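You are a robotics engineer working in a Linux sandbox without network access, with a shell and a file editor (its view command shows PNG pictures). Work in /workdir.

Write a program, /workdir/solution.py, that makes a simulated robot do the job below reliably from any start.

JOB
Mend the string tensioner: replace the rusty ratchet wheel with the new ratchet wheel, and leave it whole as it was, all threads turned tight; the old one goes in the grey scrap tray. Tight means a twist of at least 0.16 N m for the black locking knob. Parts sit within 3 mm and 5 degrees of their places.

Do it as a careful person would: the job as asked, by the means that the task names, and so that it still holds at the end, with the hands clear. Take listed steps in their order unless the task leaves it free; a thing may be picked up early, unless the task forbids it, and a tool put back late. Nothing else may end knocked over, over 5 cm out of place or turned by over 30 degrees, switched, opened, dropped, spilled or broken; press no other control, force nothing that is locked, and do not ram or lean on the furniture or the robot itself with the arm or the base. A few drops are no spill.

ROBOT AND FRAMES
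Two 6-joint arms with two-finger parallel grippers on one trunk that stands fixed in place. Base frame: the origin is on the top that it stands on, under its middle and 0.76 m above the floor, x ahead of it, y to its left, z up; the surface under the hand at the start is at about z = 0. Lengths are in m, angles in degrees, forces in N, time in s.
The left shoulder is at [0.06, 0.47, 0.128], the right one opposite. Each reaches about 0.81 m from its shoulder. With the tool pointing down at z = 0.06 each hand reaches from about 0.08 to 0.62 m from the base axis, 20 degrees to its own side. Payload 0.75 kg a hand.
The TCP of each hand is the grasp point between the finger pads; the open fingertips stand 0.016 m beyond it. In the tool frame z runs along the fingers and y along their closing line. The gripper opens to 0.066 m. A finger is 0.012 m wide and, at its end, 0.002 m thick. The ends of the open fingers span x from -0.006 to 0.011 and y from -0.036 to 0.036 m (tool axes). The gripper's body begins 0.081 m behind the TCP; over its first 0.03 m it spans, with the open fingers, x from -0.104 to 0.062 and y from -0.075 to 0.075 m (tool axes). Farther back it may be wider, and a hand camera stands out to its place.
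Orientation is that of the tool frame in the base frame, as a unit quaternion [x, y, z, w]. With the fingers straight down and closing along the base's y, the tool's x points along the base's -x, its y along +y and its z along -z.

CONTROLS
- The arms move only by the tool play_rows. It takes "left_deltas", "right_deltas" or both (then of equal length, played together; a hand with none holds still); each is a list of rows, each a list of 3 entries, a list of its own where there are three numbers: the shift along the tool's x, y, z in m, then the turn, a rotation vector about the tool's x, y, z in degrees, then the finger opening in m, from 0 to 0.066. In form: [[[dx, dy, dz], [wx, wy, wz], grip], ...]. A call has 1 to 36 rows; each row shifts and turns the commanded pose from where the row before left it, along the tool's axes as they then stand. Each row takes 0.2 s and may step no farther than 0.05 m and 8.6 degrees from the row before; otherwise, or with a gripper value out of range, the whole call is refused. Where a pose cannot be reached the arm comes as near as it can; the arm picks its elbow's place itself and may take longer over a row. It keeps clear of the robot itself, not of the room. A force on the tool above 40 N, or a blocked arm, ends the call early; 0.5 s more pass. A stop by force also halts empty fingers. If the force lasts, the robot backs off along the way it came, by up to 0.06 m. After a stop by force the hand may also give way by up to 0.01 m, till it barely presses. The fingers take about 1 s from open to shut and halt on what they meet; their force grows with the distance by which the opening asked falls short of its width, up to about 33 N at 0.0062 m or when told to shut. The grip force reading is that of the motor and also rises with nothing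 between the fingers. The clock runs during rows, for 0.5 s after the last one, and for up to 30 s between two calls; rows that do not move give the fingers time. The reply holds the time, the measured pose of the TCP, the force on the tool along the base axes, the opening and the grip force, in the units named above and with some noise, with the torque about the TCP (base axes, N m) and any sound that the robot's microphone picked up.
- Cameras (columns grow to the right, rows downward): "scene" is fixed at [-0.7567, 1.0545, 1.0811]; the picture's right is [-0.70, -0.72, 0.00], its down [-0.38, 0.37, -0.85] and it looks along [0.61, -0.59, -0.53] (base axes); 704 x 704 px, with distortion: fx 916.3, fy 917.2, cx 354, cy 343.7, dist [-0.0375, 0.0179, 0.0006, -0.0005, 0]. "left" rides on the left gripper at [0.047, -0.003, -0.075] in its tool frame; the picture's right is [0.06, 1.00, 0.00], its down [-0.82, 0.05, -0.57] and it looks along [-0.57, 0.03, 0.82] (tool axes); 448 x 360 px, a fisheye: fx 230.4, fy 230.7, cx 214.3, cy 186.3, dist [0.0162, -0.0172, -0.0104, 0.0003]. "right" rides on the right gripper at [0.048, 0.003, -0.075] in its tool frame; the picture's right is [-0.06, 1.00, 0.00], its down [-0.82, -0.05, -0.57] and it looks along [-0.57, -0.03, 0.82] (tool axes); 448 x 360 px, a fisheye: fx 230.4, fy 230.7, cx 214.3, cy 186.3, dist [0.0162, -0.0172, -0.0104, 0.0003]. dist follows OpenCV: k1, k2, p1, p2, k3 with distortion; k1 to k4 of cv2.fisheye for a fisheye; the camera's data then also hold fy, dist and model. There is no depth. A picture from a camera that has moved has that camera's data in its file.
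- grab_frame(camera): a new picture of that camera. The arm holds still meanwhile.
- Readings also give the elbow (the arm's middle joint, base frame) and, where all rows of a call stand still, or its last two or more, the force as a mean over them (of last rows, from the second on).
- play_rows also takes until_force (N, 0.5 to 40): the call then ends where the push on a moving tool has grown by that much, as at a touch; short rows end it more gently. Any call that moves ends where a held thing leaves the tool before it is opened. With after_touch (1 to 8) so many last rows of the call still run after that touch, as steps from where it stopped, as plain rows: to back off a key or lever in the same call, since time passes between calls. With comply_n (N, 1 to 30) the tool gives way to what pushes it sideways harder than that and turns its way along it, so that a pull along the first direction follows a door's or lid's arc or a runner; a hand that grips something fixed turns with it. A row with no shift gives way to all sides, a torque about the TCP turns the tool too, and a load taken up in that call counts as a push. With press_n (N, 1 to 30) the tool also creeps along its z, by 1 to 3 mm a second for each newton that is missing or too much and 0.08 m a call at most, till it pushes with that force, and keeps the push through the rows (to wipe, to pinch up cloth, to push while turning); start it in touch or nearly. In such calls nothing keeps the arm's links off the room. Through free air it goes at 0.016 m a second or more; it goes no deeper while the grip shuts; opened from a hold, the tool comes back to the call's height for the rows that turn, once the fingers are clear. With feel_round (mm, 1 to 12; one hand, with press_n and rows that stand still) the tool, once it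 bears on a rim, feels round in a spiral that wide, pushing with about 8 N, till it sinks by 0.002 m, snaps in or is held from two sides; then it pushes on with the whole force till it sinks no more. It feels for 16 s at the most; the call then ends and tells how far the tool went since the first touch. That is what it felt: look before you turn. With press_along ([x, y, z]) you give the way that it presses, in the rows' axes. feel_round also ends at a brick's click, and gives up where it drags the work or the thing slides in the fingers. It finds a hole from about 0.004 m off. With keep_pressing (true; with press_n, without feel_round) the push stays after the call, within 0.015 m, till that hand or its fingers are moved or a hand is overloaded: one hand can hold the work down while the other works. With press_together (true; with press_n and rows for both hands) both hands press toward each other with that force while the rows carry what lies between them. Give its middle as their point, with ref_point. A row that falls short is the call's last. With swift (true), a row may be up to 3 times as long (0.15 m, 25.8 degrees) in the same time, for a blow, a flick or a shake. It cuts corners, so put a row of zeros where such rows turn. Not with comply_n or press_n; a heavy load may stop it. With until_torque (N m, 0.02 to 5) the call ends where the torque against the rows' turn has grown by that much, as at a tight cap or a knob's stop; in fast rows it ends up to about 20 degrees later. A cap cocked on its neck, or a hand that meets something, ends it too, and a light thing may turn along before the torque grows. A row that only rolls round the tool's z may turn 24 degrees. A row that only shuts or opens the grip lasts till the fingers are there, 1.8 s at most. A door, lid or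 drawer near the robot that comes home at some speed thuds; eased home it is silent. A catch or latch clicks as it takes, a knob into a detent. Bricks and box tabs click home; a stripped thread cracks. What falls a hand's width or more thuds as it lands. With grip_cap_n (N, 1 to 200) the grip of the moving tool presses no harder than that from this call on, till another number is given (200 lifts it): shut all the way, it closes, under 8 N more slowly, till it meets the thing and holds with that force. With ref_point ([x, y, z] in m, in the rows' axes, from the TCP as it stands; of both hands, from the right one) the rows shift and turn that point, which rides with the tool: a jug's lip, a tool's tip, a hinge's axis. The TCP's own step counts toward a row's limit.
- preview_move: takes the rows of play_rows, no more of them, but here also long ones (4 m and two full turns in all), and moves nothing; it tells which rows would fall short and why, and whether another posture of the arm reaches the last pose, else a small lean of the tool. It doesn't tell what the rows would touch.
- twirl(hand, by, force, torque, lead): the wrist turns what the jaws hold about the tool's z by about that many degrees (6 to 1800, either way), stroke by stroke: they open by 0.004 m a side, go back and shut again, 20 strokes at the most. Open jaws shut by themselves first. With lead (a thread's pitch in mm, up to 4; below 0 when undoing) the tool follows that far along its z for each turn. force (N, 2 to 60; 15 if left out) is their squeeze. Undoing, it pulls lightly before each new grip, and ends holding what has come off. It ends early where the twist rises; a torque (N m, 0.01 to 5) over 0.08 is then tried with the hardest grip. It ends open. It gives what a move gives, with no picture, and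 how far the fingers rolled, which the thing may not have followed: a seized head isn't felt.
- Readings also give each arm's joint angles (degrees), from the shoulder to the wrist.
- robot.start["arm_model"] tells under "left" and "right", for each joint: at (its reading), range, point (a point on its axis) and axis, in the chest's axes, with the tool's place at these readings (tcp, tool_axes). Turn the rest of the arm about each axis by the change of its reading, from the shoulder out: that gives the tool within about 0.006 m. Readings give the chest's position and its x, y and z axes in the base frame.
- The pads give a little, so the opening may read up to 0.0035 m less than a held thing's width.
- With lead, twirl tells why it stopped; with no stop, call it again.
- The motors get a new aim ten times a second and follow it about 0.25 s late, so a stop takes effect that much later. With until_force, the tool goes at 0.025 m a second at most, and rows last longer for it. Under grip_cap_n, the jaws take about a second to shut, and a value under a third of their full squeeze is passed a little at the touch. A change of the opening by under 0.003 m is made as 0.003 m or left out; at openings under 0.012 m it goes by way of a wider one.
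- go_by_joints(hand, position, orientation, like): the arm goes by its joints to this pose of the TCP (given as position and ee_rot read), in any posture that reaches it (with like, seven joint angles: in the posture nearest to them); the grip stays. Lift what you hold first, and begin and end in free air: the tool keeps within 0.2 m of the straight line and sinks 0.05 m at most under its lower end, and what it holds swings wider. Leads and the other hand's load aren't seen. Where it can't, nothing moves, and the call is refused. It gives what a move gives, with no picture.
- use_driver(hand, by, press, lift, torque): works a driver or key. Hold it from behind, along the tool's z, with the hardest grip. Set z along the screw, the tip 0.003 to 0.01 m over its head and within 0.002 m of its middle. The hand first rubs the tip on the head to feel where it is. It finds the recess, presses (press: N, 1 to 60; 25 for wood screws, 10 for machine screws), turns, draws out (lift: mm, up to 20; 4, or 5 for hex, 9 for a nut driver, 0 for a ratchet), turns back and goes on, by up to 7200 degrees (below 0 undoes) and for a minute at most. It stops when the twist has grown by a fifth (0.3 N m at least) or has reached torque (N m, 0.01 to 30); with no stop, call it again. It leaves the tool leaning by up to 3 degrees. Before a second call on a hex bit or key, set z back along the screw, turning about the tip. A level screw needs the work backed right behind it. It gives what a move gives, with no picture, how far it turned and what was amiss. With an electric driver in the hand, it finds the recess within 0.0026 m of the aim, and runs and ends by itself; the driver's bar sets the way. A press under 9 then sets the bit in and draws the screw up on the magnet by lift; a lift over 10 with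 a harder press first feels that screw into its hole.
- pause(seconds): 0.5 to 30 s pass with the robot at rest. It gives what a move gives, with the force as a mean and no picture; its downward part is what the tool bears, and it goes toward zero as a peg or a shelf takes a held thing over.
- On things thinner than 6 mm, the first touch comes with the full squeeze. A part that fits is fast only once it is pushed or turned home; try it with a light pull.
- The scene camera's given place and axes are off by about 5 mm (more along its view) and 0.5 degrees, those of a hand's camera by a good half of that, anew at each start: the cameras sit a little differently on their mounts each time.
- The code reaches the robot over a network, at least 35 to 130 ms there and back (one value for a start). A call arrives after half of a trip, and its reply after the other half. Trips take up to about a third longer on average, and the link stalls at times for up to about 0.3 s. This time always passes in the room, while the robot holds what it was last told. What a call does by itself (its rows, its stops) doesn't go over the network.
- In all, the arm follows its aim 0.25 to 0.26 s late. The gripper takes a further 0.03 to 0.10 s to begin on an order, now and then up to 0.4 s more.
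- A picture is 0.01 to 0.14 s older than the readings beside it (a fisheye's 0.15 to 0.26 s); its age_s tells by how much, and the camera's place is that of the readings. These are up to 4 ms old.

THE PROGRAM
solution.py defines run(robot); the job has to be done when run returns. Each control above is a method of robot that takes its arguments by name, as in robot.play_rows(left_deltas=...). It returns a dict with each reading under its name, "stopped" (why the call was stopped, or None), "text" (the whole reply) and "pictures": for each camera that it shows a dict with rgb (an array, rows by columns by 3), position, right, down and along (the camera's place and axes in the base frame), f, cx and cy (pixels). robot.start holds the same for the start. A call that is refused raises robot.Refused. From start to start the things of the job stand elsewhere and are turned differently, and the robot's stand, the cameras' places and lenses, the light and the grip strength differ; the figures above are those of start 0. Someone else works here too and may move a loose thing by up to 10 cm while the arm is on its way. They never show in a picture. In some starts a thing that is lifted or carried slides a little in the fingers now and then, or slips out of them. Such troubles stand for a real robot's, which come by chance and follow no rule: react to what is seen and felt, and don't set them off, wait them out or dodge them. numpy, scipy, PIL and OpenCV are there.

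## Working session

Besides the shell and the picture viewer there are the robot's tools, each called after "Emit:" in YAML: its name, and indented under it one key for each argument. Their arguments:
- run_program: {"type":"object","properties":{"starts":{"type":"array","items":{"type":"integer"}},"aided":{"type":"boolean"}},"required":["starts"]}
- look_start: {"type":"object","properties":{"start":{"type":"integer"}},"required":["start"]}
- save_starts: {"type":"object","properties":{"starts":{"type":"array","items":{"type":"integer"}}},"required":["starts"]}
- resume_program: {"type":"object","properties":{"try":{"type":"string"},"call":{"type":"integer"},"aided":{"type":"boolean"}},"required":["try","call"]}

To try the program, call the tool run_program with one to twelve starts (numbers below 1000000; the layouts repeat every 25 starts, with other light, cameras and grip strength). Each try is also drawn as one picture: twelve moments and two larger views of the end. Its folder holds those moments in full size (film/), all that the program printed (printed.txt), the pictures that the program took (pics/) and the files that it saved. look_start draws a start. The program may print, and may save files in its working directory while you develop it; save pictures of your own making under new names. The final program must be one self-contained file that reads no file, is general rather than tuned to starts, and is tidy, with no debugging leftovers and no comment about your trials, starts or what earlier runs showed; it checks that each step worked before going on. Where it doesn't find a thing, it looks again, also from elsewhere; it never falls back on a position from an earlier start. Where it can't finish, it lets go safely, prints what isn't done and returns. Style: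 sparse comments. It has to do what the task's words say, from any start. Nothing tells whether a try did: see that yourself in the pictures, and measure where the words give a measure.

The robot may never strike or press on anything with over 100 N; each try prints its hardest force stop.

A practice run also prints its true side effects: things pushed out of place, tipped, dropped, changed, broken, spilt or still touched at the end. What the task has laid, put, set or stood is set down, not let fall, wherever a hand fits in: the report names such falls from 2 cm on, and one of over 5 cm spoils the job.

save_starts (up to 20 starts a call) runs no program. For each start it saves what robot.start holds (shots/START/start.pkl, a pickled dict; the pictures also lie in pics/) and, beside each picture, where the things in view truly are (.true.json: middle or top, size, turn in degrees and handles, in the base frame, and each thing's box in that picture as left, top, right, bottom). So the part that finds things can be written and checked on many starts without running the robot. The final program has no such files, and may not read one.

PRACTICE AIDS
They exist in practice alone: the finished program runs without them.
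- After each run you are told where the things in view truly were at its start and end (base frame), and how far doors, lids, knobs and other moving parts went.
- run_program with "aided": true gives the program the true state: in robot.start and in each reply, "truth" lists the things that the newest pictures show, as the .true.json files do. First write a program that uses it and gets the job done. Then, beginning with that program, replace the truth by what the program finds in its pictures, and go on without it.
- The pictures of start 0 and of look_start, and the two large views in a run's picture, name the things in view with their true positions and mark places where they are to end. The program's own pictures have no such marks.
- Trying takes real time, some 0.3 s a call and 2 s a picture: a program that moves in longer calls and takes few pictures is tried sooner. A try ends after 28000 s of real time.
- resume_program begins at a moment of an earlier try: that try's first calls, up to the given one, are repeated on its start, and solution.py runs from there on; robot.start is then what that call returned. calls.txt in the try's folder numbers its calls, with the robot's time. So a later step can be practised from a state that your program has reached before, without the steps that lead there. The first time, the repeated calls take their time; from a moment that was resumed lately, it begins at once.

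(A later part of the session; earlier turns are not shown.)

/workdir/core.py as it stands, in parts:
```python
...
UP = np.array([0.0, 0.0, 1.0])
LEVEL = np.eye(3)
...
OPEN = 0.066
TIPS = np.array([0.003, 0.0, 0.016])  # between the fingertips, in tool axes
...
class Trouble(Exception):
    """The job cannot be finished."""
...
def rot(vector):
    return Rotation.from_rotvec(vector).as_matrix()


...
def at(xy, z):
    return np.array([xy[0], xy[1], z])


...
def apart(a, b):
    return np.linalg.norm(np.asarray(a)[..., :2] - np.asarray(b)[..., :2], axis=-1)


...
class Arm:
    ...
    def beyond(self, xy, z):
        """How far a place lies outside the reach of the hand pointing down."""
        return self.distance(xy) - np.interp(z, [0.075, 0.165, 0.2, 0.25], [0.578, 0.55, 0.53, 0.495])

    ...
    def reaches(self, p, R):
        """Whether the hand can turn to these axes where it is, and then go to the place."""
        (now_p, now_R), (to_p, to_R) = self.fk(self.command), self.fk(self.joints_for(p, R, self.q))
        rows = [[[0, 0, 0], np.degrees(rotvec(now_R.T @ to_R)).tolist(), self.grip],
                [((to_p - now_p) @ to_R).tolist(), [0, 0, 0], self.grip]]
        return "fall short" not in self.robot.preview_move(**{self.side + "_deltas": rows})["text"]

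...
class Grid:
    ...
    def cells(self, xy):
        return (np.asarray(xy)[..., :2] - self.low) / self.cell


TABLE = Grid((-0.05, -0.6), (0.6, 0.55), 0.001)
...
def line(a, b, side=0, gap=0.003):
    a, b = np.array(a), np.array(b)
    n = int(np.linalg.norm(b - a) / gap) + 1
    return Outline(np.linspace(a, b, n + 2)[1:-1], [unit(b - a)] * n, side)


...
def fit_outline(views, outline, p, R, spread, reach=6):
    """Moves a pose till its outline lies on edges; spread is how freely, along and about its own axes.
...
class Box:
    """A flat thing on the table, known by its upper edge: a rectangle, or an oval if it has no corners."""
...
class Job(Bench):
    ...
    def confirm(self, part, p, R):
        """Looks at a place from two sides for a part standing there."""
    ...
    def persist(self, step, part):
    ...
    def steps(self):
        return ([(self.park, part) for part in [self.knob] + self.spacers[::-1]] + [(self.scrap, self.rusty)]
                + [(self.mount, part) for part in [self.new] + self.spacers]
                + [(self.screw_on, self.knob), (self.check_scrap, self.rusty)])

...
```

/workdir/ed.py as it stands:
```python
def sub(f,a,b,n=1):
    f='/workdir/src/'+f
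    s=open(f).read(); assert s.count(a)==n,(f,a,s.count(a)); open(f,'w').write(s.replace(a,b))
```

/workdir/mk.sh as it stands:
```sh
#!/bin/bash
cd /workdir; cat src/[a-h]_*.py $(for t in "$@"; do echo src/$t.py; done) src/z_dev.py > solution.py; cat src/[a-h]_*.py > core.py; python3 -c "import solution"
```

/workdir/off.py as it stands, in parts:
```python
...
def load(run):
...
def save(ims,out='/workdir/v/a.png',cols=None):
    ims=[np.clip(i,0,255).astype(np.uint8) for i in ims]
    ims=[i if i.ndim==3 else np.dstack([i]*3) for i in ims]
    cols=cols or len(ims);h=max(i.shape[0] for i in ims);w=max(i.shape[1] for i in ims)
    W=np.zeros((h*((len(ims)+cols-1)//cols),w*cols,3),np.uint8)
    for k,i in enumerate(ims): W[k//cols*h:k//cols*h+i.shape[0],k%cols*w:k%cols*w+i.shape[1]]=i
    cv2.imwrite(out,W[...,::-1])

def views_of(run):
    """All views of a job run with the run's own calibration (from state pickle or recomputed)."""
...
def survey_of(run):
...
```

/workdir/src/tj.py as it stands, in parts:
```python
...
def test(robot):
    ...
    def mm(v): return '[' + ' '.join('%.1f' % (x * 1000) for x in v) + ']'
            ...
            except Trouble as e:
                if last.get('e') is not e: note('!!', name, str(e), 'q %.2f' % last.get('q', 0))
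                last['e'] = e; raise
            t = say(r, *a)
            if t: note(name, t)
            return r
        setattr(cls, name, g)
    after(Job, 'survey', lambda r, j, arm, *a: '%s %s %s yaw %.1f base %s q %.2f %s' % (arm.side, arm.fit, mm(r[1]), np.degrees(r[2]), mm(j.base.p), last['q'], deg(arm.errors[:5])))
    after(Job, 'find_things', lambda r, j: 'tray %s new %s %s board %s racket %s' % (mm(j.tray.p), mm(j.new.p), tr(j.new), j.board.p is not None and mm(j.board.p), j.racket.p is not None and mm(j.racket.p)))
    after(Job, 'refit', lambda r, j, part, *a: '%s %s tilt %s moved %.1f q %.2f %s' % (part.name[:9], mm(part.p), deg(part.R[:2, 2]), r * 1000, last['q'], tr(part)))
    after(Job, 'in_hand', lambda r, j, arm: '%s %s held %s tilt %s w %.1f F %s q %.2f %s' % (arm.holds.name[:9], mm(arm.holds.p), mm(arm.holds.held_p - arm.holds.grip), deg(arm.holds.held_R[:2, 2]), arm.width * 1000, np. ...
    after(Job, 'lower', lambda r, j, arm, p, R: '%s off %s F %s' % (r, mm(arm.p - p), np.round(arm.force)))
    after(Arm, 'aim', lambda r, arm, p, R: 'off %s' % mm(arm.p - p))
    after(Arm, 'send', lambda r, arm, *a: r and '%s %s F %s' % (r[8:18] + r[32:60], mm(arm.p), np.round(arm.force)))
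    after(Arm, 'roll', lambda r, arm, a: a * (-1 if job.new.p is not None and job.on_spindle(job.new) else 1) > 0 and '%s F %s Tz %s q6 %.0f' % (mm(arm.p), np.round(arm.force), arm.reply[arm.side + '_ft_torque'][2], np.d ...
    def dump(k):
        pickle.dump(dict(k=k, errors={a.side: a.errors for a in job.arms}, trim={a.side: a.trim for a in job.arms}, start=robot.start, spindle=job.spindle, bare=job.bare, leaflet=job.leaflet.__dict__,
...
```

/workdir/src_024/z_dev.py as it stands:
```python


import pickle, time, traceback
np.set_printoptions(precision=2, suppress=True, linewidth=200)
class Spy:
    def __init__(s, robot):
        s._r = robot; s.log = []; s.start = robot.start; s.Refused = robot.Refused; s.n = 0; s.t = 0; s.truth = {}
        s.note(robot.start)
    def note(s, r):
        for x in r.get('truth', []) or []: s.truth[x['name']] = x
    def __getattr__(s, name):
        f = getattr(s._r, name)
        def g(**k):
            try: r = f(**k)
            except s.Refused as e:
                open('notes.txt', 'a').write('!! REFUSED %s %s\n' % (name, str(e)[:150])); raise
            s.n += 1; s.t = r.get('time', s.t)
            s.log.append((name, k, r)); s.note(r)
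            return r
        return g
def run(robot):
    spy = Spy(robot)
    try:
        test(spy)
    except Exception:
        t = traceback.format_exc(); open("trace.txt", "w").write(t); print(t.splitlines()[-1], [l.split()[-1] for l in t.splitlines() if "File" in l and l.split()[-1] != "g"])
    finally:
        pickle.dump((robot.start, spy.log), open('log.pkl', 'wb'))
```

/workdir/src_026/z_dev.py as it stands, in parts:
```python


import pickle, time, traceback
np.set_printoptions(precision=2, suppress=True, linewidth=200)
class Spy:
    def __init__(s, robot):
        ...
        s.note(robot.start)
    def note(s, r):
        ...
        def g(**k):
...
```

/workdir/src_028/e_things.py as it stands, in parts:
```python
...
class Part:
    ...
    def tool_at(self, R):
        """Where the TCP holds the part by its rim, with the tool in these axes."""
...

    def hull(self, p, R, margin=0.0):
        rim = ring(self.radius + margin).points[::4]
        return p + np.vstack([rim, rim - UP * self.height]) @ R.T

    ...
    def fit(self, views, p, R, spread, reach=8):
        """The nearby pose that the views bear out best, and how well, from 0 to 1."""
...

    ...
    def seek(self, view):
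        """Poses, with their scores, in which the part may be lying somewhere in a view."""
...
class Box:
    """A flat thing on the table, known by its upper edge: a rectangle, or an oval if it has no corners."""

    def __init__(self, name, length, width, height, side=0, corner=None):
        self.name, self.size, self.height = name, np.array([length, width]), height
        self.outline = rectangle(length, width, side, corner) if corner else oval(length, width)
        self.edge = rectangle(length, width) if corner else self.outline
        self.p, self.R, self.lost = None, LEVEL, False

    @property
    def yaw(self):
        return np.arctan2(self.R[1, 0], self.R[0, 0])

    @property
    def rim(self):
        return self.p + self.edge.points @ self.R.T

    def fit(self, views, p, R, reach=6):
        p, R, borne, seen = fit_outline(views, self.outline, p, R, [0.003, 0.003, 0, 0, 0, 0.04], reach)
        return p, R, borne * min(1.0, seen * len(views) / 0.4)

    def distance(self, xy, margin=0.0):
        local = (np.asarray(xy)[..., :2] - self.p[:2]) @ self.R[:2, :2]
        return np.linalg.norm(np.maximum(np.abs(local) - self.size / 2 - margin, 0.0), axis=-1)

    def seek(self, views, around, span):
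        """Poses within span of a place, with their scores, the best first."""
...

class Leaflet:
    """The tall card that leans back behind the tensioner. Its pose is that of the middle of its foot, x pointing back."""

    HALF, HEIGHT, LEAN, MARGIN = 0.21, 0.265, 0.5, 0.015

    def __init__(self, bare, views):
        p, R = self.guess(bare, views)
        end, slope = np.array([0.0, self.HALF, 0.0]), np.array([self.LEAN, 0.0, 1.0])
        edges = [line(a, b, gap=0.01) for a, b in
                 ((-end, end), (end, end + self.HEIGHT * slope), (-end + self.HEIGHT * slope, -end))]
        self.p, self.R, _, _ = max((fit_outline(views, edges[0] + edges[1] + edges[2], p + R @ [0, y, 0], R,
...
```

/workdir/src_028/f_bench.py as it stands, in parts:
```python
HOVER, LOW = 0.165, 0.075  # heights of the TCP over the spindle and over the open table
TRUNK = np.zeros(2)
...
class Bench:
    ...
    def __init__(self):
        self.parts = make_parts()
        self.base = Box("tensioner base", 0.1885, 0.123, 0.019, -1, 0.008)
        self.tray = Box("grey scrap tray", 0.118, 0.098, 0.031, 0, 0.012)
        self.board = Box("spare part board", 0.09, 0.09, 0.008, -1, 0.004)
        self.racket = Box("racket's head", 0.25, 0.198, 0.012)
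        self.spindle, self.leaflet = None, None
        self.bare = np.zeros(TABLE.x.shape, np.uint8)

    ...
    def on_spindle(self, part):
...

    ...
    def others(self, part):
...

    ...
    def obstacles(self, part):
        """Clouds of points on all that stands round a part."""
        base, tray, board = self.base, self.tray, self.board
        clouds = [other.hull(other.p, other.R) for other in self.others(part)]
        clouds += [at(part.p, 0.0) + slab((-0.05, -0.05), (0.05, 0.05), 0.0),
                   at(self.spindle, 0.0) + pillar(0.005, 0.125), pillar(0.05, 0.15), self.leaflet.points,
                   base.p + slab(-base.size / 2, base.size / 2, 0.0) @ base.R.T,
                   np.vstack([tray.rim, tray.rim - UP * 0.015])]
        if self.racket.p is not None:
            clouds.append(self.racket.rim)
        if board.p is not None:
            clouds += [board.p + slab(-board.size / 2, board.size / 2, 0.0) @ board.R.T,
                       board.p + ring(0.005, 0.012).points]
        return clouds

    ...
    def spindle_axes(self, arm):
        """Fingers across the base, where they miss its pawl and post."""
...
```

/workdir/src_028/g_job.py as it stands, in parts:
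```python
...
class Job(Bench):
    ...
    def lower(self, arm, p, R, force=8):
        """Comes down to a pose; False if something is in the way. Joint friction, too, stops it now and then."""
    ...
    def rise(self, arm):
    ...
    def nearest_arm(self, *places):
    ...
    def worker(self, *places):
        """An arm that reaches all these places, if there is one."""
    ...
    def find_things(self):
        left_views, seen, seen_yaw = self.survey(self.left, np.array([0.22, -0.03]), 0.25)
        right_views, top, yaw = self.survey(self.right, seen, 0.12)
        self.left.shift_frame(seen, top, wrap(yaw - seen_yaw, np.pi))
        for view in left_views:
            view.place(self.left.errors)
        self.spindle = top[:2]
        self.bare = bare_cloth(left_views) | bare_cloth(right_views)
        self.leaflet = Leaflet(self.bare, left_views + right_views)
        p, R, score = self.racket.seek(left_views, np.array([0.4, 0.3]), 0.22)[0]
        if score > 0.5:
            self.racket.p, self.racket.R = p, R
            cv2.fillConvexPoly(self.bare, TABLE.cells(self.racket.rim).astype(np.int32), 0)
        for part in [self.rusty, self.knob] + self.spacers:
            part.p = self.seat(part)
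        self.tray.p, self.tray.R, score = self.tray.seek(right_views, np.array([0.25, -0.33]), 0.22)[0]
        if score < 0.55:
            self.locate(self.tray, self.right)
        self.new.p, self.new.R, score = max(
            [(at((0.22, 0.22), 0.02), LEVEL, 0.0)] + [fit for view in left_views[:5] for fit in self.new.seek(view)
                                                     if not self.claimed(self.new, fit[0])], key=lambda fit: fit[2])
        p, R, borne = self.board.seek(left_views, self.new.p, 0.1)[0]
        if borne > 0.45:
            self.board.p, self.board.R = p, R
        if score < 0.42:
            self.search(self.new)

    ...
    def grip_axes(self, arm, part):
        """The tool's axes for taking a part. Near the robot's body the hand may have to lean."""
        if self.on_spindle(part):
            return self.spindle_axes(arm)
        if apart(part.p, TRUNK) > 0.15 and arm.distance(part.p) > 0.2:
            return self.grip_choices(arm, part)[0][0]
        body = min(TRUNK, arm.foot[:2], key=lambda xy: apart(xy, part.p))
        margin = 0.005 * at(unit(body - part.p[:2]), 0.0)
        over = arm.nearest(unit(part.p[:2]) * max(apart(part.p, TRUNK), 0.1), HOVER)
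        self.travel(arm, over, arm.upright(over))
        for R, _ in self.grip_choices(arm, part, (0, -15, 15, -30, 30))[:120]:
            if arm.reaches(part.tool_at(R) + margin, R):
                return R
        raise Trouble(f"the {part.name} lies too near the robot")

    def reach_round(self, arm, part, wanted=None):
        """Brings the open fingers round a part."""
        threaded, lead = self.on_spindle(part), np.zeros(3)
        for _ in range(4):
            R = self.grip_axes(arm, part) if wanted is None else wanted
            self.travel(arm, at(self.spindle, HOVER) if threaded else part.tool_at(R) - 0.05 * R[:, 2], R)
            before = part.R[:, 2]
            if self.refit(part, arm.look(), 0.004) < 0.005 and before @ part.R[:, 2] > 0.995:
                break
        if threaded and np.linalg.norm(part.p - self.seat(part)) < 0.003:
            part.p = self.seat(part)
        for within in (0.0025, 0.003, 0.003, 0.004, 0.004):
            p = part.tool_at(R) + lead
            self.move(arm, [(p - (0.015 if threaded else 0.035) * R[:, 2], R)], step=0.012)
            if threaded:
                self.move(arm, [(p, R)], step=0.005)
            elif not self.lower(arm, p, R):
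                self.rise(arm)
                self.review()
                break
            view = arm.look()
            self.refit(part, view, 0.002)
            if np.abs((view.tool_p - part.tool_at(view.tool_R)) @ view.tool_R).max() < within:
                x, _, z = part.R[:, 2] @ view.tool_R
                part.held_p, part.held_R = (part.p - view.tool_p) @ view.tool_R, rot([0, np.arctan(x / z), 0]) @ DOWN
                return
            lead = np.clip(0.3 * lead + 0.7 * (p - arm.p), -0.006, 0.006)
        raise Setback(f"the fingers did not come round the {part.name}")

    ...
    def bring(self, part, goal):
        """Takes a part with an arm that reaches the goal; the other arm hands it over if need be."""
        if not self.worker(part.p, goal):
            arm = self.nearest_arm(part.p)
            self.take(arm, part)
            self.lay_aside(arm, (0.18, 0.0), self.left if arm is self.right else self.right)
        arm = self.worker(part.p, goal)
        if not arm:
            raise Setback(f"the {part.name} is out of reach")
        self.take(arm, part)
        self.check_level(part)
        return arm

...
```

View /workdir/v/a.png

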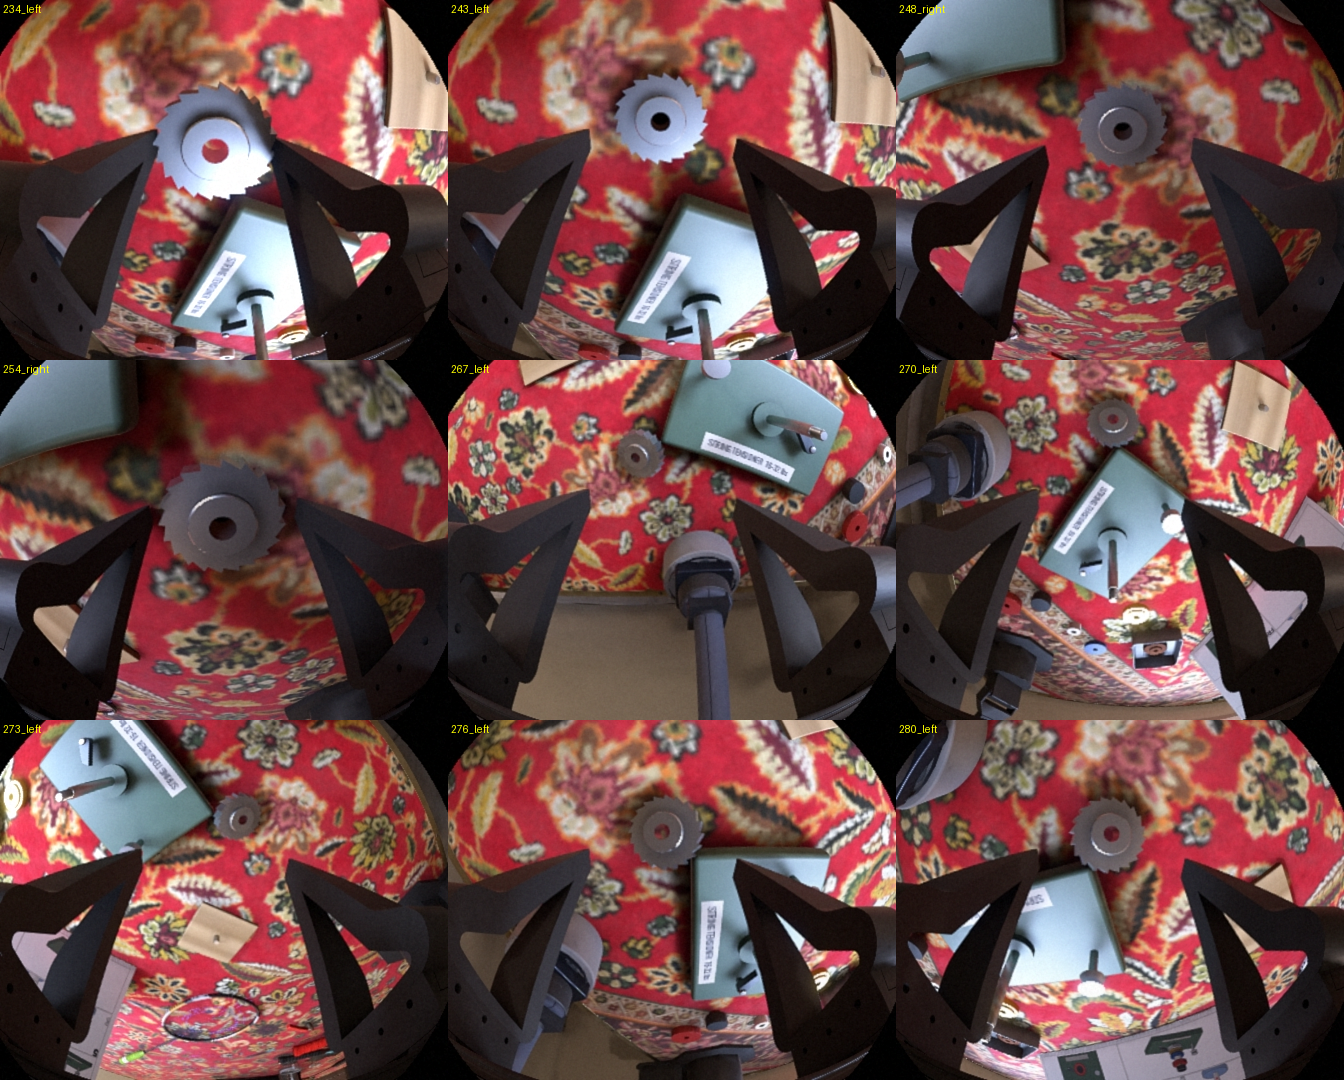

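```bash
cd /workdir && head -50 runs/028_start90/notes.txt | cut -c1-200; cat off.py; python3 - <<'E'
import pickle,numpy as np
st=pickle.load(open('runs/028_start90/state_040.pkl','rb')) if 0 else None
import glob
f=sorted(glob.glob('runs/028_start90/state_*.pkl'))[0]
S=pickle.load(open(f,'rb'))
m=S['start']['arm_model']['left']
print(np.round(m['point'],3),m['tcp'],m['range'])
E
```

```text
 21    39 survey left (35, np.float64(0.2660092586094543), True) [195.4 47.1 133.2] yaw 79.8 base [195.5 46.5 19.0] q 0.54 [0.6 -0.4 -3.8 -0.7 -2.0]
 40    78 survey right (36, np.float64(0.23470517251416584), True) [192.2 39.3 133.3] yaw 77.9 base [192.6 39.1 19.0] q 0.65 [0.2 -0.1 -2.9 -0.7 -0.1]
 40    78 find_things tray [160.9 -298.0 31.0] new [158.8 269.1 25.9] T[143.0 269.0 13.0] t14 board [117.1 221.5 8.0] racket [356.4 356.7 12.0]
 44    93 refit black loc [192.2 38.0 133.7] tilt [0.0 0.0] moved 1.5 q 0.68 T[183.0 42.0 120.0] t0
 47    96 refit black loc [192.1 37.7 133.8] tilt [0.0 0.0] moved 1.8 q 0.69 T[183.0 42.0 120.0] t0
 47    96 reach_round left [0.2 -0.8 -0.6] pitch 0
 49   101 roll [191.8 39.6 134.8] F [-1.  5.  8.] Tz -0.04 q6 168
 53   110 roll [191.8 39.2 134.2] F [-3.  7.  5.] Tz -0.06 q6 167
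 60   125 aim off [0.3 0.9 -0.5]
 62   130 roll [191.9 39.5 138.4] F [-3.  2.  6.] Tz -0.03 q6 167
 69   145 aim off [-0.7 -0.3 -0.6]
 71   150 roll [191.7 39.2 139.4] F [-3.  4.  6.] Tz -0.09 q6 167
 75   160 roll [191.9 39.2 137.9] F [-1.  3.  5.] Tz -0.04 q6 168
 83   177 aim off [-0.2 0.3 -0.3]
 85   182 roll [191.9 39.8 142.0] F [-4.  7.  2.] Tz -0.04 q6 167
 91   194 roll [191.4 38.7 140.8] F [ 0. -2.  8.] Tz -0.08 q6 168
 97   207 in_hand black loc [278.9 201.8 65.5] held [0.3 0.0 -3.5] tilt [0.8 0.0] w 32.0 F [ 1. -1.  4.] q 0.88 T[267.0 205.0 52.0] t0
100   212 send in row 9 (e force on the tool changed  [279.2 200.5 24.8] F [-0. -1.  7.]
101   213 lower True off [1.3 0.4 1.8] F [-0. -0.  7.]
104   216 refit black loc [279.1 201.2 26.6] tilt [0.0 0.0] moved 0.9 q 0.77 T[268.0 205.0 13.0] t0
104   216 persist ===== 1 black locking knob T[268.0 205.0 13.0] t0
107   221 refit red hand  [193.0 39.1 107.7] tilt [0.0 0.0] moved 1.1 q 0.75 T[183.0 42.0 98.0] t0
110   224 refit red hand  [192.8 38.9 107.7] tilt [0.0 0.0] moved 0.9 q 0.76 T[183.0 42.0 98.0] t0
110   224 reach_round left [-1.0 1.2 -1.2] pitch 0
116   235 in_hand red hand  [384.5 207.0 58.0] held [-1.5 0.2 -1.2] tilt [0.6 -0.2] w 51.0 F [ 1. -1.  2.] q 0.76 T[372.0 213.0 50.0] t0
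118   239 lower True off [-1.0 -0.2 0.4] F [ 1. -1.  5.]
121   242 refit red hand  [385.4 208.7 17.9] tilt [0.0 0.0] moved 1.0 q 0.79 T[373.0 214.0 9.0] t0
121   242 persist ===== 2 red hand wheel T[373.0 214.0 9.0] t0
124   247 refit white nyl [193.1 39.0 90.2] tilt [0.0 0.0] moved 1.4 q 0.82 T[183.0 42.0 81.0] t0
127   250 refit white nyl [192.6 38.6 89.2] tilt [0.0 0.0] moved 0.6 q 0.81 T[183.0 42.0 81.0] t0
127   250 reach_round left [0.1 0.3 1.9] pitch -0
133   263 in_hand white nyl [504.7 302.0 57.8] held [-0.1 0.2 -0.5] tilt [1.0 0.0] w 24.4 F [-3.  1.  2.] q 0.77 T[492.0 308.0 51.0] t0
135   267 lower True off [0.6 0.6 0.3] F [ 2. -0.  3.]
138   271 !! refit the white nylon collar is not where it should be q 0.15
155   304 confirm white nyl [511.0 310.9 15.0] True q 0.83 T[499.0 317.0 9.0] t2
155   304 search white nylon collar [511.3 310.7 14.3] T[499.0 317.0 9.0] t2
155   304 recover ok
155   304 persist ===== 3 white nylon collar T[499.0 317.0 9.0] t2
158   311 refit blue drum [192.3 37.9 71.7] tilt [0.0 0.0] moved 1.8 q 0.80 T[182.0 42.0 66.0] t0
161   316 refit blue drum [192.4 38.7 73.6] tilt [0.0 0.0] moved 0.6 q 0.72 T[182.0 42.0 66.0] t0
161   316 reach_round left [-0.3 -0.1 0.3] pitch 0
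167   328 in_hand blue drum [532.1 244.1 50.4] held [-0.7 0.2 0.5] tilt [0.4 0.0] w 46.8 F [-10.   4.  -1.] q 0.87 T[520.0 251.0 45.0] t0
169   332 lower True off [-0.9 -0.4 0.3] F [ 2. -0.  3.]
172   335 refit blue drum [533.0 243.8 12.4] tilt [0.0 0.0] moved 0.8 q 0.77 T[521.0 251.0 7.0] t0
172   335 persist ===== 4 blue drum half T[521.0 251.0 7.0] t0
175   341 refit brass dru [192.3 38.5 58.7] tilt [0.0 0.0] moved 0.5 q 0.58 T[183.0 42.0 52.0] t0
178   346 refit brass dru [192.2 38.4 59.1] tilt [0.0 0.0] moved 0.5 q 0.63 T[183.0 42.0 52.0] t0
178   346 reach_round left [-0.5 0.3 0.5] pitch 0
182   352 send in row 7 (e held thing left the tool;  [191.3 37.1 129.2] F [0. 2. 7.]
182   352 !! check_hold the brass drum half is not where it should be q 0.63
import pickle,glob,numpy as np,cv2,time
from core import *
np.set_printoptions(precision=2,suppress=True,linewidth=200)
class Fake:
    def __init__(s,st): s.start=st
def load(run):
    d=(glob.glob(f'/workdir/runs/{run}')+glob.glob(f'/workdir/runs/{run}*'))[0]
    st,log=pickle.load(open(d+'/log.pkl','rb'))
    arms={h:Arm(Fake(st),h) for h in ('left','right')}
    V=[];truth={}
    for n,(name,k,r) in enumerate(log):
        for x in r.get('truth',[]) or []: truth[x['name']]=x
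        if 'time' in r:
            for a in arms.values(): a.read(r)
        if name=='grab_frame' and k['camera']!='scene':
            v=View(r['pictures'][k['camera']],arms[k['camera']]);v.n=n+1;v.truth=dict(truth);V.append(v)
    return arms,V,st,log
def save(ims,out='/workdir/v/a.png',cols=None):
    ims=[np.clip(i,0,255).astype(np.uint8) for i in ims]
    ims=[i if i.ndim==3 else np.dstack([i]*3) for i in ims]
    cols=cols or len(ims);h=max(i.shape[0] for i in ims);w=max(i.shape[1] for i in ims)
    W=np.zeros((h*((len(ims)+cols-1)//cols),w*cols,3),np.uint8)
    for k,i in enumerate(ims): W[k//cols*h:k//cols*h+i.shape[0],k%cols*w:k%cols*w+i.shape[1]]=i
    cv2.imwrite(out,W[...,::-1])

def views_of(run):
    """All views of a job run with the run's own calibration (from state pickle or recomputed)."""
    arms,V,st,log=load(run)
    d=(glob.glob(f'/workdir/runs/{run}')+glob.glob(f'/workdir/runs/{run}*'))[0]
    f=sorted(glob.glob(d+'/state_*.pkl'))
    if f:
        S=pickle.load(open(f[0],'rb'))
        for h in arms: arms[h].errors=S['errors'][h]
    else:
        for h in arms: calibrate(arms[h],[v for v in V if v.arm is arms[h]][:9])
    for v in V: v.place(v.arm.errors)
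    # offset from the true frame to each arm's frame, by the knob
    knob=make_parts()[-1];off={}
    for h in arms:
        vs=[v for v in V if v.arm is arms[h]][7:9];c=np.array(vs[-1].truth['black locking knob']['centre'])
        best=max((knob.fit(vs,at(c[:2]+[dx,dy],.133),LEVEL,[.003,.003,.001,0,0,0]) for dx in(-.01,0,.01) for dy in (-.01,0,.01)),key=lambda f:f[2])
        off[h]=at(best[0]-c,0)
    for v in V: v.off=off[v.arm.side]
    return arms,V,st,log

def survey_of(run):
    d=glob.glob(f'/workdir/runs/{run}')[0]
    f=sorted(glob.glob(d+'/state_*.pkl'))
    S=pickle.load(open(f[0],'rb')); n0=int(f[0][-7:-4])
    st,log=pickle.load(open(d+'/log.pkl','rb')); log=log[:n0]
    arms={h:Arm(Fake(st),h) for h in ('left','right')}
    for h in arms: arms[h].errors=S['errors'][h]
    V=[];T={}
    for name,k,r in log:
        for x in r.get('truth',[]) or []: T[x['name']]=x
        if 'time' in r:
            for a in arms.values(): a.read(r)
        if name=='grab_frame' and k['camera']!='scene': V.append(View(r['pictures'][k['camera']],arms[k['camera']]))
    return S,V[:18],T
[[ 0.06   0.47  -0.048]
 [ 0.06   0.47   0.   ]
 [ 0.06   0.47   0.   ]
 [ 0.102  0.47   0.303]
 [ 0.3    0.47   0.335]
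 [ 0.398  0.469  0.351]
 [ 0.397  0.469  0.247]] [0.3967, 0.4695, 0.1517] [[-175.0, 175.0], [-104.0, 70.0], [0.0, 0.0], [2.0, 178.0], [-175.0, 175.0], [-105.0, 126.0], [-175.0, 175.0]]
```

View /workdir/runs/028_start90/pics/000_scene.png

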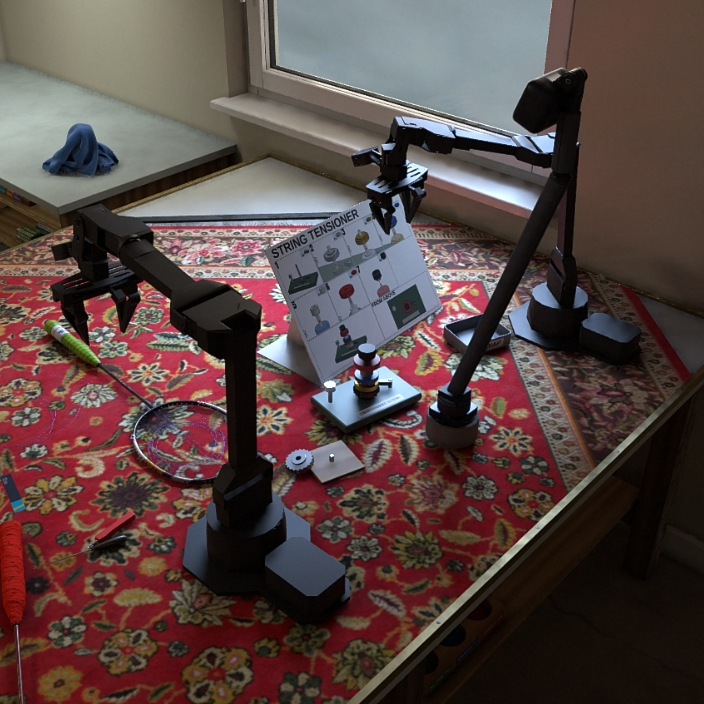

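```bash
cd /workdir && python3 - <<'E'
from off import *
arms,V,st,log=views_of('028_start90')
sel=[v for v in V if v.n in (133,138,155,301,306,330,346,386)]
print([v.n for v in V][18:])
S=pickle.load(open(sorted(glob.glob('runs/028_start90/state_*.pkl'))[0],'rb'))
b=cv2.resize((S['bare']*200).astype(np.uint8),None,fx=.31,fy=.31)
save([v.rgb for v in sel]+[b],cols=3)
E
```

```text
[44, 47, 97, 104, 107, 110, 116, 121, 124, 127, 133, 138, 143, 146, 149, 152, 155, 158, 161, 167, 172, 175, 178, 187, 190, 193, 196, 202, 207, 212, 215, 221, 228, 233, 236, 239, 245, 249, 253, 256, 261, 267, 273, 279, 282, 285, 291, 294, 298, 301, 306, 319, 322, 327, 330, 333, 336, 339, 342, 346, 359, 362, 367, 370, 373, 376, 379, 382, 386, 391, 406, 409, 414, 417, 420, 423, 426, 429, 433, 440, 453, 456, 461, 464, 467, 470, 473, 476, 480, 487, 500, 503, 508, 511, 514, 517, 520, 523, 527, 532, 539, 544, 550, 553, 560, 563, 566, 572, 578, 584, 587, 590, 593, 599, 610, 654, 659, 662, 667, 670, 671, 677, 683, 689, 694]
```

View /workdir/v/a.png

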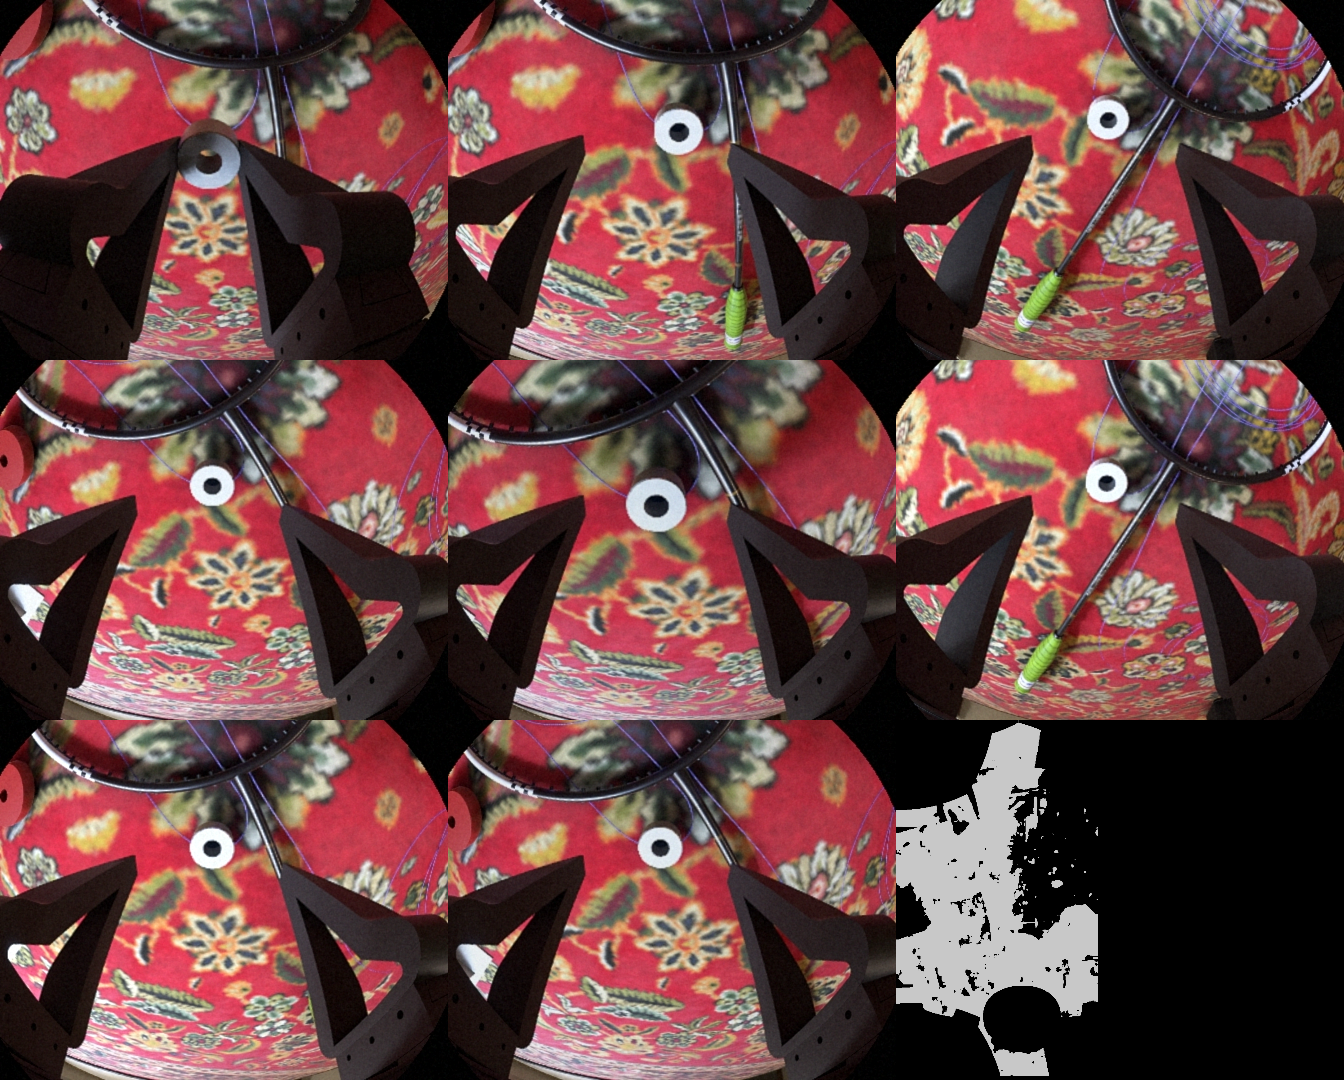

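```bash
cd /workdir && cat > an54.py <<'E'
from off import *
import sys
ims=[]
head=Box("racket's head", 0.25, 0.198, 0.012)
for d in sorted(glob.glob('runs/028_*')):
    run=d.split('/')[1]
    S,V,T=survey_of(run)
    views=[v for v in V if v.arm.side=='left']
    p,R=S['things'][-1]
    if p is None: print(run,'none');continue
    shaft=line([0.135,-0.0033,0],[0.33,-0.0033,0])+line([0.33,0.0033,0],[0.135,0.0033,0])
    fits=[fit_outline(views,shaft,p,R@rot(UP*a),[0.0,0.002,0.003,0,0.01,0.04],reach=10) for a in (0,np.pi)]
    r=T.get('racket',{})
    print(run,np.round(p*1000),[(round(f[2],2),round(f[3],2),round(np.degrees(np.arctan2(f[1][1,0],f[1][0,0])))) for f in fits],r.get('centre'),r.get('yaw'),r.get('size'))
E
python3 an54.py
```

```text
028_start26 [377. 371.  12.] [(0.59, np.float64(0.11), -3), (0.2, np.float64(0.25), -179)] None None None
028_start37 [374. 322.  12.] [(0.49, np.float64(0.21), -4), (0.16, np.float64(0.4), -179)] None None None
028_start41 [436. 314.  12.] [(0.51, np.float64(0.33), -4), (0.16, np.float64(0.48), -178)] None None None
028_start44 [509. 348.  12.] [(0.59, np.float64(0.11), -5), (0.21, np.float64(0.64), -179)] None None None
028_start53 [426. 364.  12.] [(0.48, np.float64(0.23), -4), (0.17, np.float64(0.48), -180)] None None None
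028_start54 [486. 365.  12.] [(0.45, np.float64(0.11), -4), (0.18, np.float64(0.58), -178)] None None None
028_start65 [357. 355.  12.] [(0.57, np.float64(0.27), -5), (0.27, np.float64(0.13), 179)] None None None
028_start72 [388. 365.  12.] [(0.58, np.float64(0.18), -5), (0.16, np.float64(0.27), -180)] None None None
028_start88 [542. 309.  12.] [(0.51, np.float64(0.11), -4), (0.18, np.float64(0.61), -179)] None None None
028_start89 [493. 366.  12.] [(0.47, np.float64(0.09), -3), (0.19, np.float64(0.43), -178)] None None None
028_start90 [356. 357.  12.] [(0.58, np.float64(0.25), -6), (0.25, np.float64(0.15), 179)] None None None
028_start95 [504. 351.  12.] [(0.2, np.float64(0.44), -179), (0.56, np.float64(0.11), -5)] None None None
```

```bash
cd /workdir && cat ed.py && python3 - <<'E'
from ed import sub
sub('e_things.py', '''class Leaflet:
    """The tall card that leans back behind the tensioner. Its pose is that of the middle of its foot, x pointing back."""
''', '''def find_racket(views):
    """Points on the rim of the racket's head and along its shaft, if it is in sight."""
    head = Box("racket's head", 0.25, 0.198, 0.012)
    head.p, head.R, score = head.seek(views, np.array([0.4, 0.3]), 0.22)[0]
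    if score < 0.5:
        return []
    sides = line([0.135, -0.0033, 0], [0.33, -0.0033, 0]) + line([0.33, 0.0033, 0], [0.135, 0.0033, 0])
    p, R, _, _ = max((fit_outline(views, sides, head.p, head.R @ rot(UP * turn), [0, 0.002, 0.003, 0, 0, 0.04], 10)
                      for turn in (0.0, np.pi)), key=lambda fit: fit[2])
    return [head.rim, p + sides.points @ R.T]


class Leaflet:
    """The tall card that leans back behind the tensioner. Its pose is that of its foot's middle, x pointing back."""
''')
sub('e_things.py', '''    def hull(self, p, R, margin=0.0):
''', '''    @property
    def under_wrist(self):
        """The place over which the wrist has to be to take the part, which may lie tilted."""
        return self.p + 0.25 * (self.R[:, 2] - UP)

    def hull(self, p, R, margin=0.0):
''')
sub('f_bench.py', '''        self.racket = Box("racket's head", 0.25, 0.198, 0.012)
        self.spindle, self.leaflet = None, None
''', '''        self.spindle, self.leaflet, self.clutter = None, None, []
''')
sub('f_bench.py', '''        clouds = [other.hull(other.p, other.R) for other in self.others(part)]
''', '''        clouds = self.clutter + [other.hull(other.p, other.R) for other in self.others(part)]
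''')
sub('f_bench.py', '''        if self.racket.p is not None:
            clouds.append(self.racket.rim)
''', '')
sub('g_job.py', '''        p, R, score = self.racket.seek(left_views, np.array([0.4, 0.3]), 0.22)[0]
        if score > 0.5:
            self.racket.p, self.racket.R = p, R
            cv2.fillConvexPoly(self.bare, TABLE.cells(self.racket.rim).astype(np.int32), 0)
''', '''        self.clutter = find_racket(left_views)
        for points in self.clutter:
            cv2.fillConvexPoly(self.bare, TABLE.cells(points).astype(np.int32), 0)
''')
sub('g_job.py', '''            elif not self.lower(arm, p, R):
                self.rise(arm)
''', '''            elif not self.lower(arm, p, R):
                self.clutter.append(arm.p + np.array([TIPS + [0, y, 0] for y in (-OPEN / 2, OPEN / 2)]) @ arm.R.T)
                self.rise(arm)
''')
sub('g_job.py', '''        """The tool's axes for taking a part. Near the robot's body the hand may have to lean."""
        if self.on_spindle(part):
            return self.spindle_axes(arm)
        if apart(part.p, TRUNK) > 0.15 and arm.distance(part.p) > 0.2:
''', '''        """The tool's axes for taking a part. Near the robot's body or far from it the hand may have to lean."""
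        if self.on_spindle(part):
            return self.spindle_axes(arm)
        if apart(part.p, TRUNK) > 0.15 and arm.distance(part.p) > 0.2 and arm.beyond(part.under_wrist, LOW) < 0:
''')
sub('g_job.py', '''            if arm.reaches(part.tool_at(R) + margin, R):
                return R
        raise Trouble(f"the {part.name} lies too near the robot")
''', '''            if arm.beyond(part.p - 0.25 * (R[:, 2] + UP), LOW) < 0 and arm.reaches(part.tool_at(R) + margin, R):
                return R
        raise Trouble(f"the {part.name} cannot be reached")
''')
sub('g_job.py', '''        if not self.worker(part.p, goal):
            arm = self.nearest_arm(part.p)
''', '''        if not self.worker(part.under_wrist, goal):
            arm = self.nearest_arm(part.under_wrist)
''')
sub('g_job.py', '''        arm = self.worker(part.p, goal)
        if not arm:
''', '''        arm = self.worker(part.under_wrist, goal)
        if not arm:
''')
sub('g_job.py', '''            return
        arm = self.nearest_arm(part.p)
        if part is self.knob''', '''            return
        arm = self.nearest_arm(part.under_wrist)
        if part is self.knob''')
E
grep -n racket src/*.py | cut -c1-160
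```

```text
def sub(f,a,b,n=1):
    f='/workdir/src/'+f
    s=open(f).read(); assert s.count(a)==n,(f,a,s.count(a)); open(f,'w').write(s.replace(a,b))
src/e_things.py:156:def find_racket(views):
src/e_things.py:157:    """Points on the rim of the racket's head and along its shaft, if it is in sight."""
src/e_things.py:158:    head = Box("racket's head", 0.25, 0.198, 0.012)
src/g_job.py:139:        self.clutter = find_racket(left_views)
src/tj.py:34:    after(Job, 'find_things', lambda r, j: 'tray %s new %s %s board %s racket %s' % (mm(j.tray.p), mm(j.new.p), tr(j.new), j.board.p is not None an
src/tj.py:43:            active=job.active and job.active.side, things=[(x.p, x.R) for x in job.parts + (job.base, job.tray, job.board, job.racket)]), open('sta
src/tj.py:75:            for x, (p, R) in zip(job.parts + (job.base, job.tray, job.board, job.racket), S['things']): x.p, x.R = p, R
```

```bash
cd /workdir && python3 - <<'E'
from ed import sub
sub('g_job.py', '''        if apart(part.p, TRUNK) > 0.15 and arm.distance(part.p) > 0.2 and arm.beyond(part.under_wrist, LOW) < 0:
''', '''        places = [part.p, part.under_wrist]
        if min(apart(places, TRUNK)) > 0.15 and min(arm.distance(places)) > 0.2 and arm.beyond(places[1], LOW) < 0:
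''')
sub('tj.py', "j.racket.p is not None and mm(j.racket.p)", "len(j.clutter)")
sub('tj.py', "things=[(x.p, x.R) for x in job.parts + (job.base, job.tray, job.board, job.racket)])", "clutter=job.clutter, things=[(x.p, x.R) for x in job.parts + (job.base, job.tray, job.board)])")
sub('tj.py', "for x, (p, R) in zip(job.parts + (job.base, job.tray, job.board, job.racket), S['things']): x.p, x.R = p, R", "job.clutter = S.get('clutter', [])\n            for x, (p, R) in zip(job.parts + (job.base, job.tray, job.board), S['things']): x.p, x.R = p, R")
E
cat src/x1.py; sed -n 185,189p runs/028_start88/calls.txt | cut -c1-150; tail -12 runs/028_start88/calls.txt | cut -c1-150
```

```text
RESUME='/workdir/runs/018_start24/state_375.pkl'
def experiment(job, robot, note, mm, tr):
    knob=job.knob
    job.persist(job.screw_on, knob)
    arm=job.right
    def yaw():
        arm.look(); return robot.truth['black locking knob']['yaw']
    note('YAW', yaw())
    job.reach_round(arm, knob, arm.upright(job.spindle, 0))
    for by,t in ((-30,0.16),(-30,0.2),(-30,0.25),(-30,0.3),(90,0.3),(60,0.4),(60,0.5),(60,0.7),(60,1.0)):
        r=arm.read(robot.twirl(hand='right', by=by, force=30, torque=t))
        note('TW', by, t, 'yaw', yaw(), [l for l in r['text'].splitlines() if 'sound' in l or 'heard' in l or 'crack' in l])
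185 337.5 s play_rows
186 339.0 s play_rows
187 339.1 s grab_frame
188 342.5 s play_rows
189 343.2 s go_by_joints
241 436.1 s play_rows
242 436.9 s go_by_joints
243 436.9 s grab_frame
244 441.5 s play_rows
245 442.2 s go_by_joints
246 443.4 s play_rows
247 444.6 s play_rows
248 445.8 s play_rows
249 447.0 s play_rows
250 448.2 s play_rows
251 449.4 s play_rows
252 449.4 s grab_frame
```

```bash
cd /workdir && cat > src/x1.py <<'E'

RESUME='/workdir/runs/028_start88/state_187.pkl'
def experiment(job, robot, note, mm, tr):
    job.active = job.left
    job.confirm(job.new, at((0.152, 0.07), 0.027), LEVEL)
    for step, part in job.steps()[6:8]: job.persist(step, part)
E
./mk.sh tj x1; ls runs | tail -3
```

```text
028_start89
028_start90
028_start95
```

Emit:
resume_program:
  try: "028_start88"
  call: 243
  aided: true

```text
start 88: the program ran to its end; ended at 547 s after 72 calls; force stops 0; side effects: none; picture: runs/029_start88/film.png
truly, at the start (base frame, m): tensioner base middle [0.195, -0.065, 0.061], turned -109.0 degrees; new ratchet wheel middle [0.275, 0.186, 0.015], turned 0.0 degrees; brass drum half middle [0.195, -0.065, 0.052], turned -109.0 degrees; blue drum half middle [0.195, -0.065, 0.066], turned -109.0 degrees; white nylon collar middle [0.195, -0.065, 0.081], turned -109.0 degrees; red hand wheel middle [0.195, -0.065, 0.098], turned -109.0 degrees; black locking knob middle [0.195, -0.065, 0.12], turned -109.0 degrees; rusty ratchet wheel middle [0.195, -0.065, 0.038], turned -109.0 degrees; winder scrap top [0.367, -0.31, 0.004], turned -68.0 degrees; grey scrap tray middle [0.367, -0.31, 0.016], turned -68.0 degrees; string hook middle [0.453, 0.553, 0.006], turned 96.0 degrees; stringing awl middle [0.446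, 0.617, 0.006], turned 70.0 degrees; tensioner leaflet middle [0.56, -0.118, 0.133], turned -88.0 degrees; purple racket string middle [0.69, 0.407, 0.001]; torn-off packet strip middle [0.664, 0.614, 0.0], its own corners [[0.713, 0.59, 0.0], [0.719, 0.608, 0.0], [0.615, 0.638, 0.0], [0.61, 0.62, 0.0]], 100% lying open; spare part board middle [0.308, 0.154, 0.01], turned -81.0 degrees
truly, at the end (base frame, m): tensioner base middle [0.195, -0.065, 0.061], turned -109.0 degrees; new ratchet wheel middle [0.194, -0.065, 0.038], turned -65.0 degrees; brass drum half middle [0.195, -0.065, 0.052], turned -102.0 degrees; blue drum half middle [0.243, -0.345, 0.007], turned -175.0 degrees; white nylon collar middle [0.187, -0.288, 0.008], turned -132.0 degrees; red hand wheel middle [0.059, -0.253, 0.009], turned -112.0 degrees; black locking knob middle [0.12, -0.219, 0.013], turned -130.0 degrees; rusty ratchet wheel middle [0.365, -0.309, 0.012], turned -157.0 degrees; winder scrap top [0.367, -0.31, 0.004], turned -68.0 degrees; spare part board middle [0.308, 0.154, 0.01], turned -81.0 degrees; grey scrap tray middle [0.367, -0.31, 0.016], turned -68.0 degrees; tensioner leaflet middle [0.56, -0.118, 0.133], turned -88.0 degrees; stringing awl middle [0.446, 0.617, 0.006], turned 70.0 degrees; string hook middle [0.453, 0.553, 0.006], turned 96.0 degrees
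```

```bash
cd /workdir && cut -c1-170 runs/029_start88/notes.txt; cat runs/029_start88/printed.txt | tail -5 | cut -c1-200
```

```text
196   449 confirm new ratch [152.0 70.0 27.0] True q 0.55 T[155.0 67.0 18.0] t27
199   452 refit new ratch [152.3 72.1 27.0] tilt [-10.8 24.6] moved 1.6 q 0.57 T[155.0 67.0 18.0] t27
201   456 lower True off [0.5 -0.6 0.1] F [-1.  7.  2.]
202   456 refit new ratch [151.6 72.5 27.4] tilt [-8.3 24.0] moved 0.9 q 0.57 T[155.0 67.0 18.0] t27
202   456 reach_round left [2.0 -0.1 -1.2] pitch 2
208   464 in_hand new ratch [149.9 91.9 52.1] held [2.3 0.8 1.1] tilt [2.6 -0.1] w 51.0 F [-3.  9. -2.] q 0.62 T[150.0 91.0 43.0] t4
211   468 send in row 9 (e force on the tool changed  [150.2 85.7 21.0] F [-0. -0.  7.]
212   470 lower True off [1.2 -1.7 2.4] F [-0.  1.  7.]
215   473 refit new ratch [150.4 89.3 15.8] tilt [0.0 0.0] moved 2.0 q 0.59 T[151.0 89.0 8.0] t0
220   486 refit new ratch [148.0 89.7 15.3] tilt [0.0 0.0] moved 2.5 q 0.59 T[151.0 89.0 8.0] t0
222   490 lower True off [0.8 0.4 0.6] F [0. 3. 3.]
223   490 refit new ratch [147.9 89.9 14.9] tilt [0.0 0.0] moved 0.5 q 0.57 T[151.0 89.0 8.0] t0
223   490 reach_round right [-0.2 1.4 1.2] pitch 0
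229   498 in_hand new ratch [192.8 -66.5 146.2] held [0.5 0.1 -1.5] tilt [3.2 0.2] w 49.8 F [ 2.  8. -0.] q 0.50 T[195.0 -66.0 137.0] t1
231   503 aim off [0.1 -0.5 -1.1]
233   506 in_hand new ratch [192.5 -65.7 120.9] held [0.6 0.1 -1.9] tilt [2.7 0.3] w 49.8 F [-0.  2.  2.] q 0.57 T[195.0 -65.0 112.0] t3
235   511 send in row 18 the force on the tool change [192.4 -61.2 48.1] F [-1.  0.  8.]
236   512 lower True off [-0.7 0.9 3.5] F [-0. -1.  8.]
239   516 refit new ratch [191.4 -64.0 45.1] tilt [0.0 0.0] moved 1.1 q 0.54 T[194.0 -65.0 38.0] t0
239   516 persist ===== 7 new ratchet wheel T[194.0 -65.0 38.0] t0
242   521 refit brass dru [282.1 -213.2 13.5] tilt [0.0 0.0] moved 0.7 q 0.71 T[284.0 -213.0 7.0] t0
244   525 lower True off [1.1 1.2 1.9] F [1. 1. 4.]
245   525 refit brass dru [281.6 -213.1 14.2] tilt [0.0 0.0] moved 0.9 q 0.65 T[284.0 -213.0 7.0] t0
245   525 reach_round right [-0.1 2.1 1.3] pitch -0
251   534 in_hand brass dru [194.2 -68.4 152.8] held [-0.5 0.2 -0.0] tilt [0.1 -0.0] w 47.1 F [-2. -8. -3.] q 0.62 T[197.0 -69.0 146.0] t1
252   536 aim off [-0.5 -0.3 0.1]
254   539 in_hand brass dru [192.8 -65.5 120.7] held [-0.4 0.3 -0.6] tilt [-0.5 -0.2] w 47.1 F [-0.  2.  3.] q 0.62 T[196.0 -66.0 113.0] t1
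255   543 lower True off [-0.3 0.8 2.6] F [ 0. -1. 10.]
258   547 refit brass dru [192.1 -64.7 58.8] tilt [0.0 0.0] moved 0.3 q 0.63 T[195.0 -65.0 52.0] t0
258   547 persist ===== 8 brass drum half T[195.0 -65.0 52.0] t0
```

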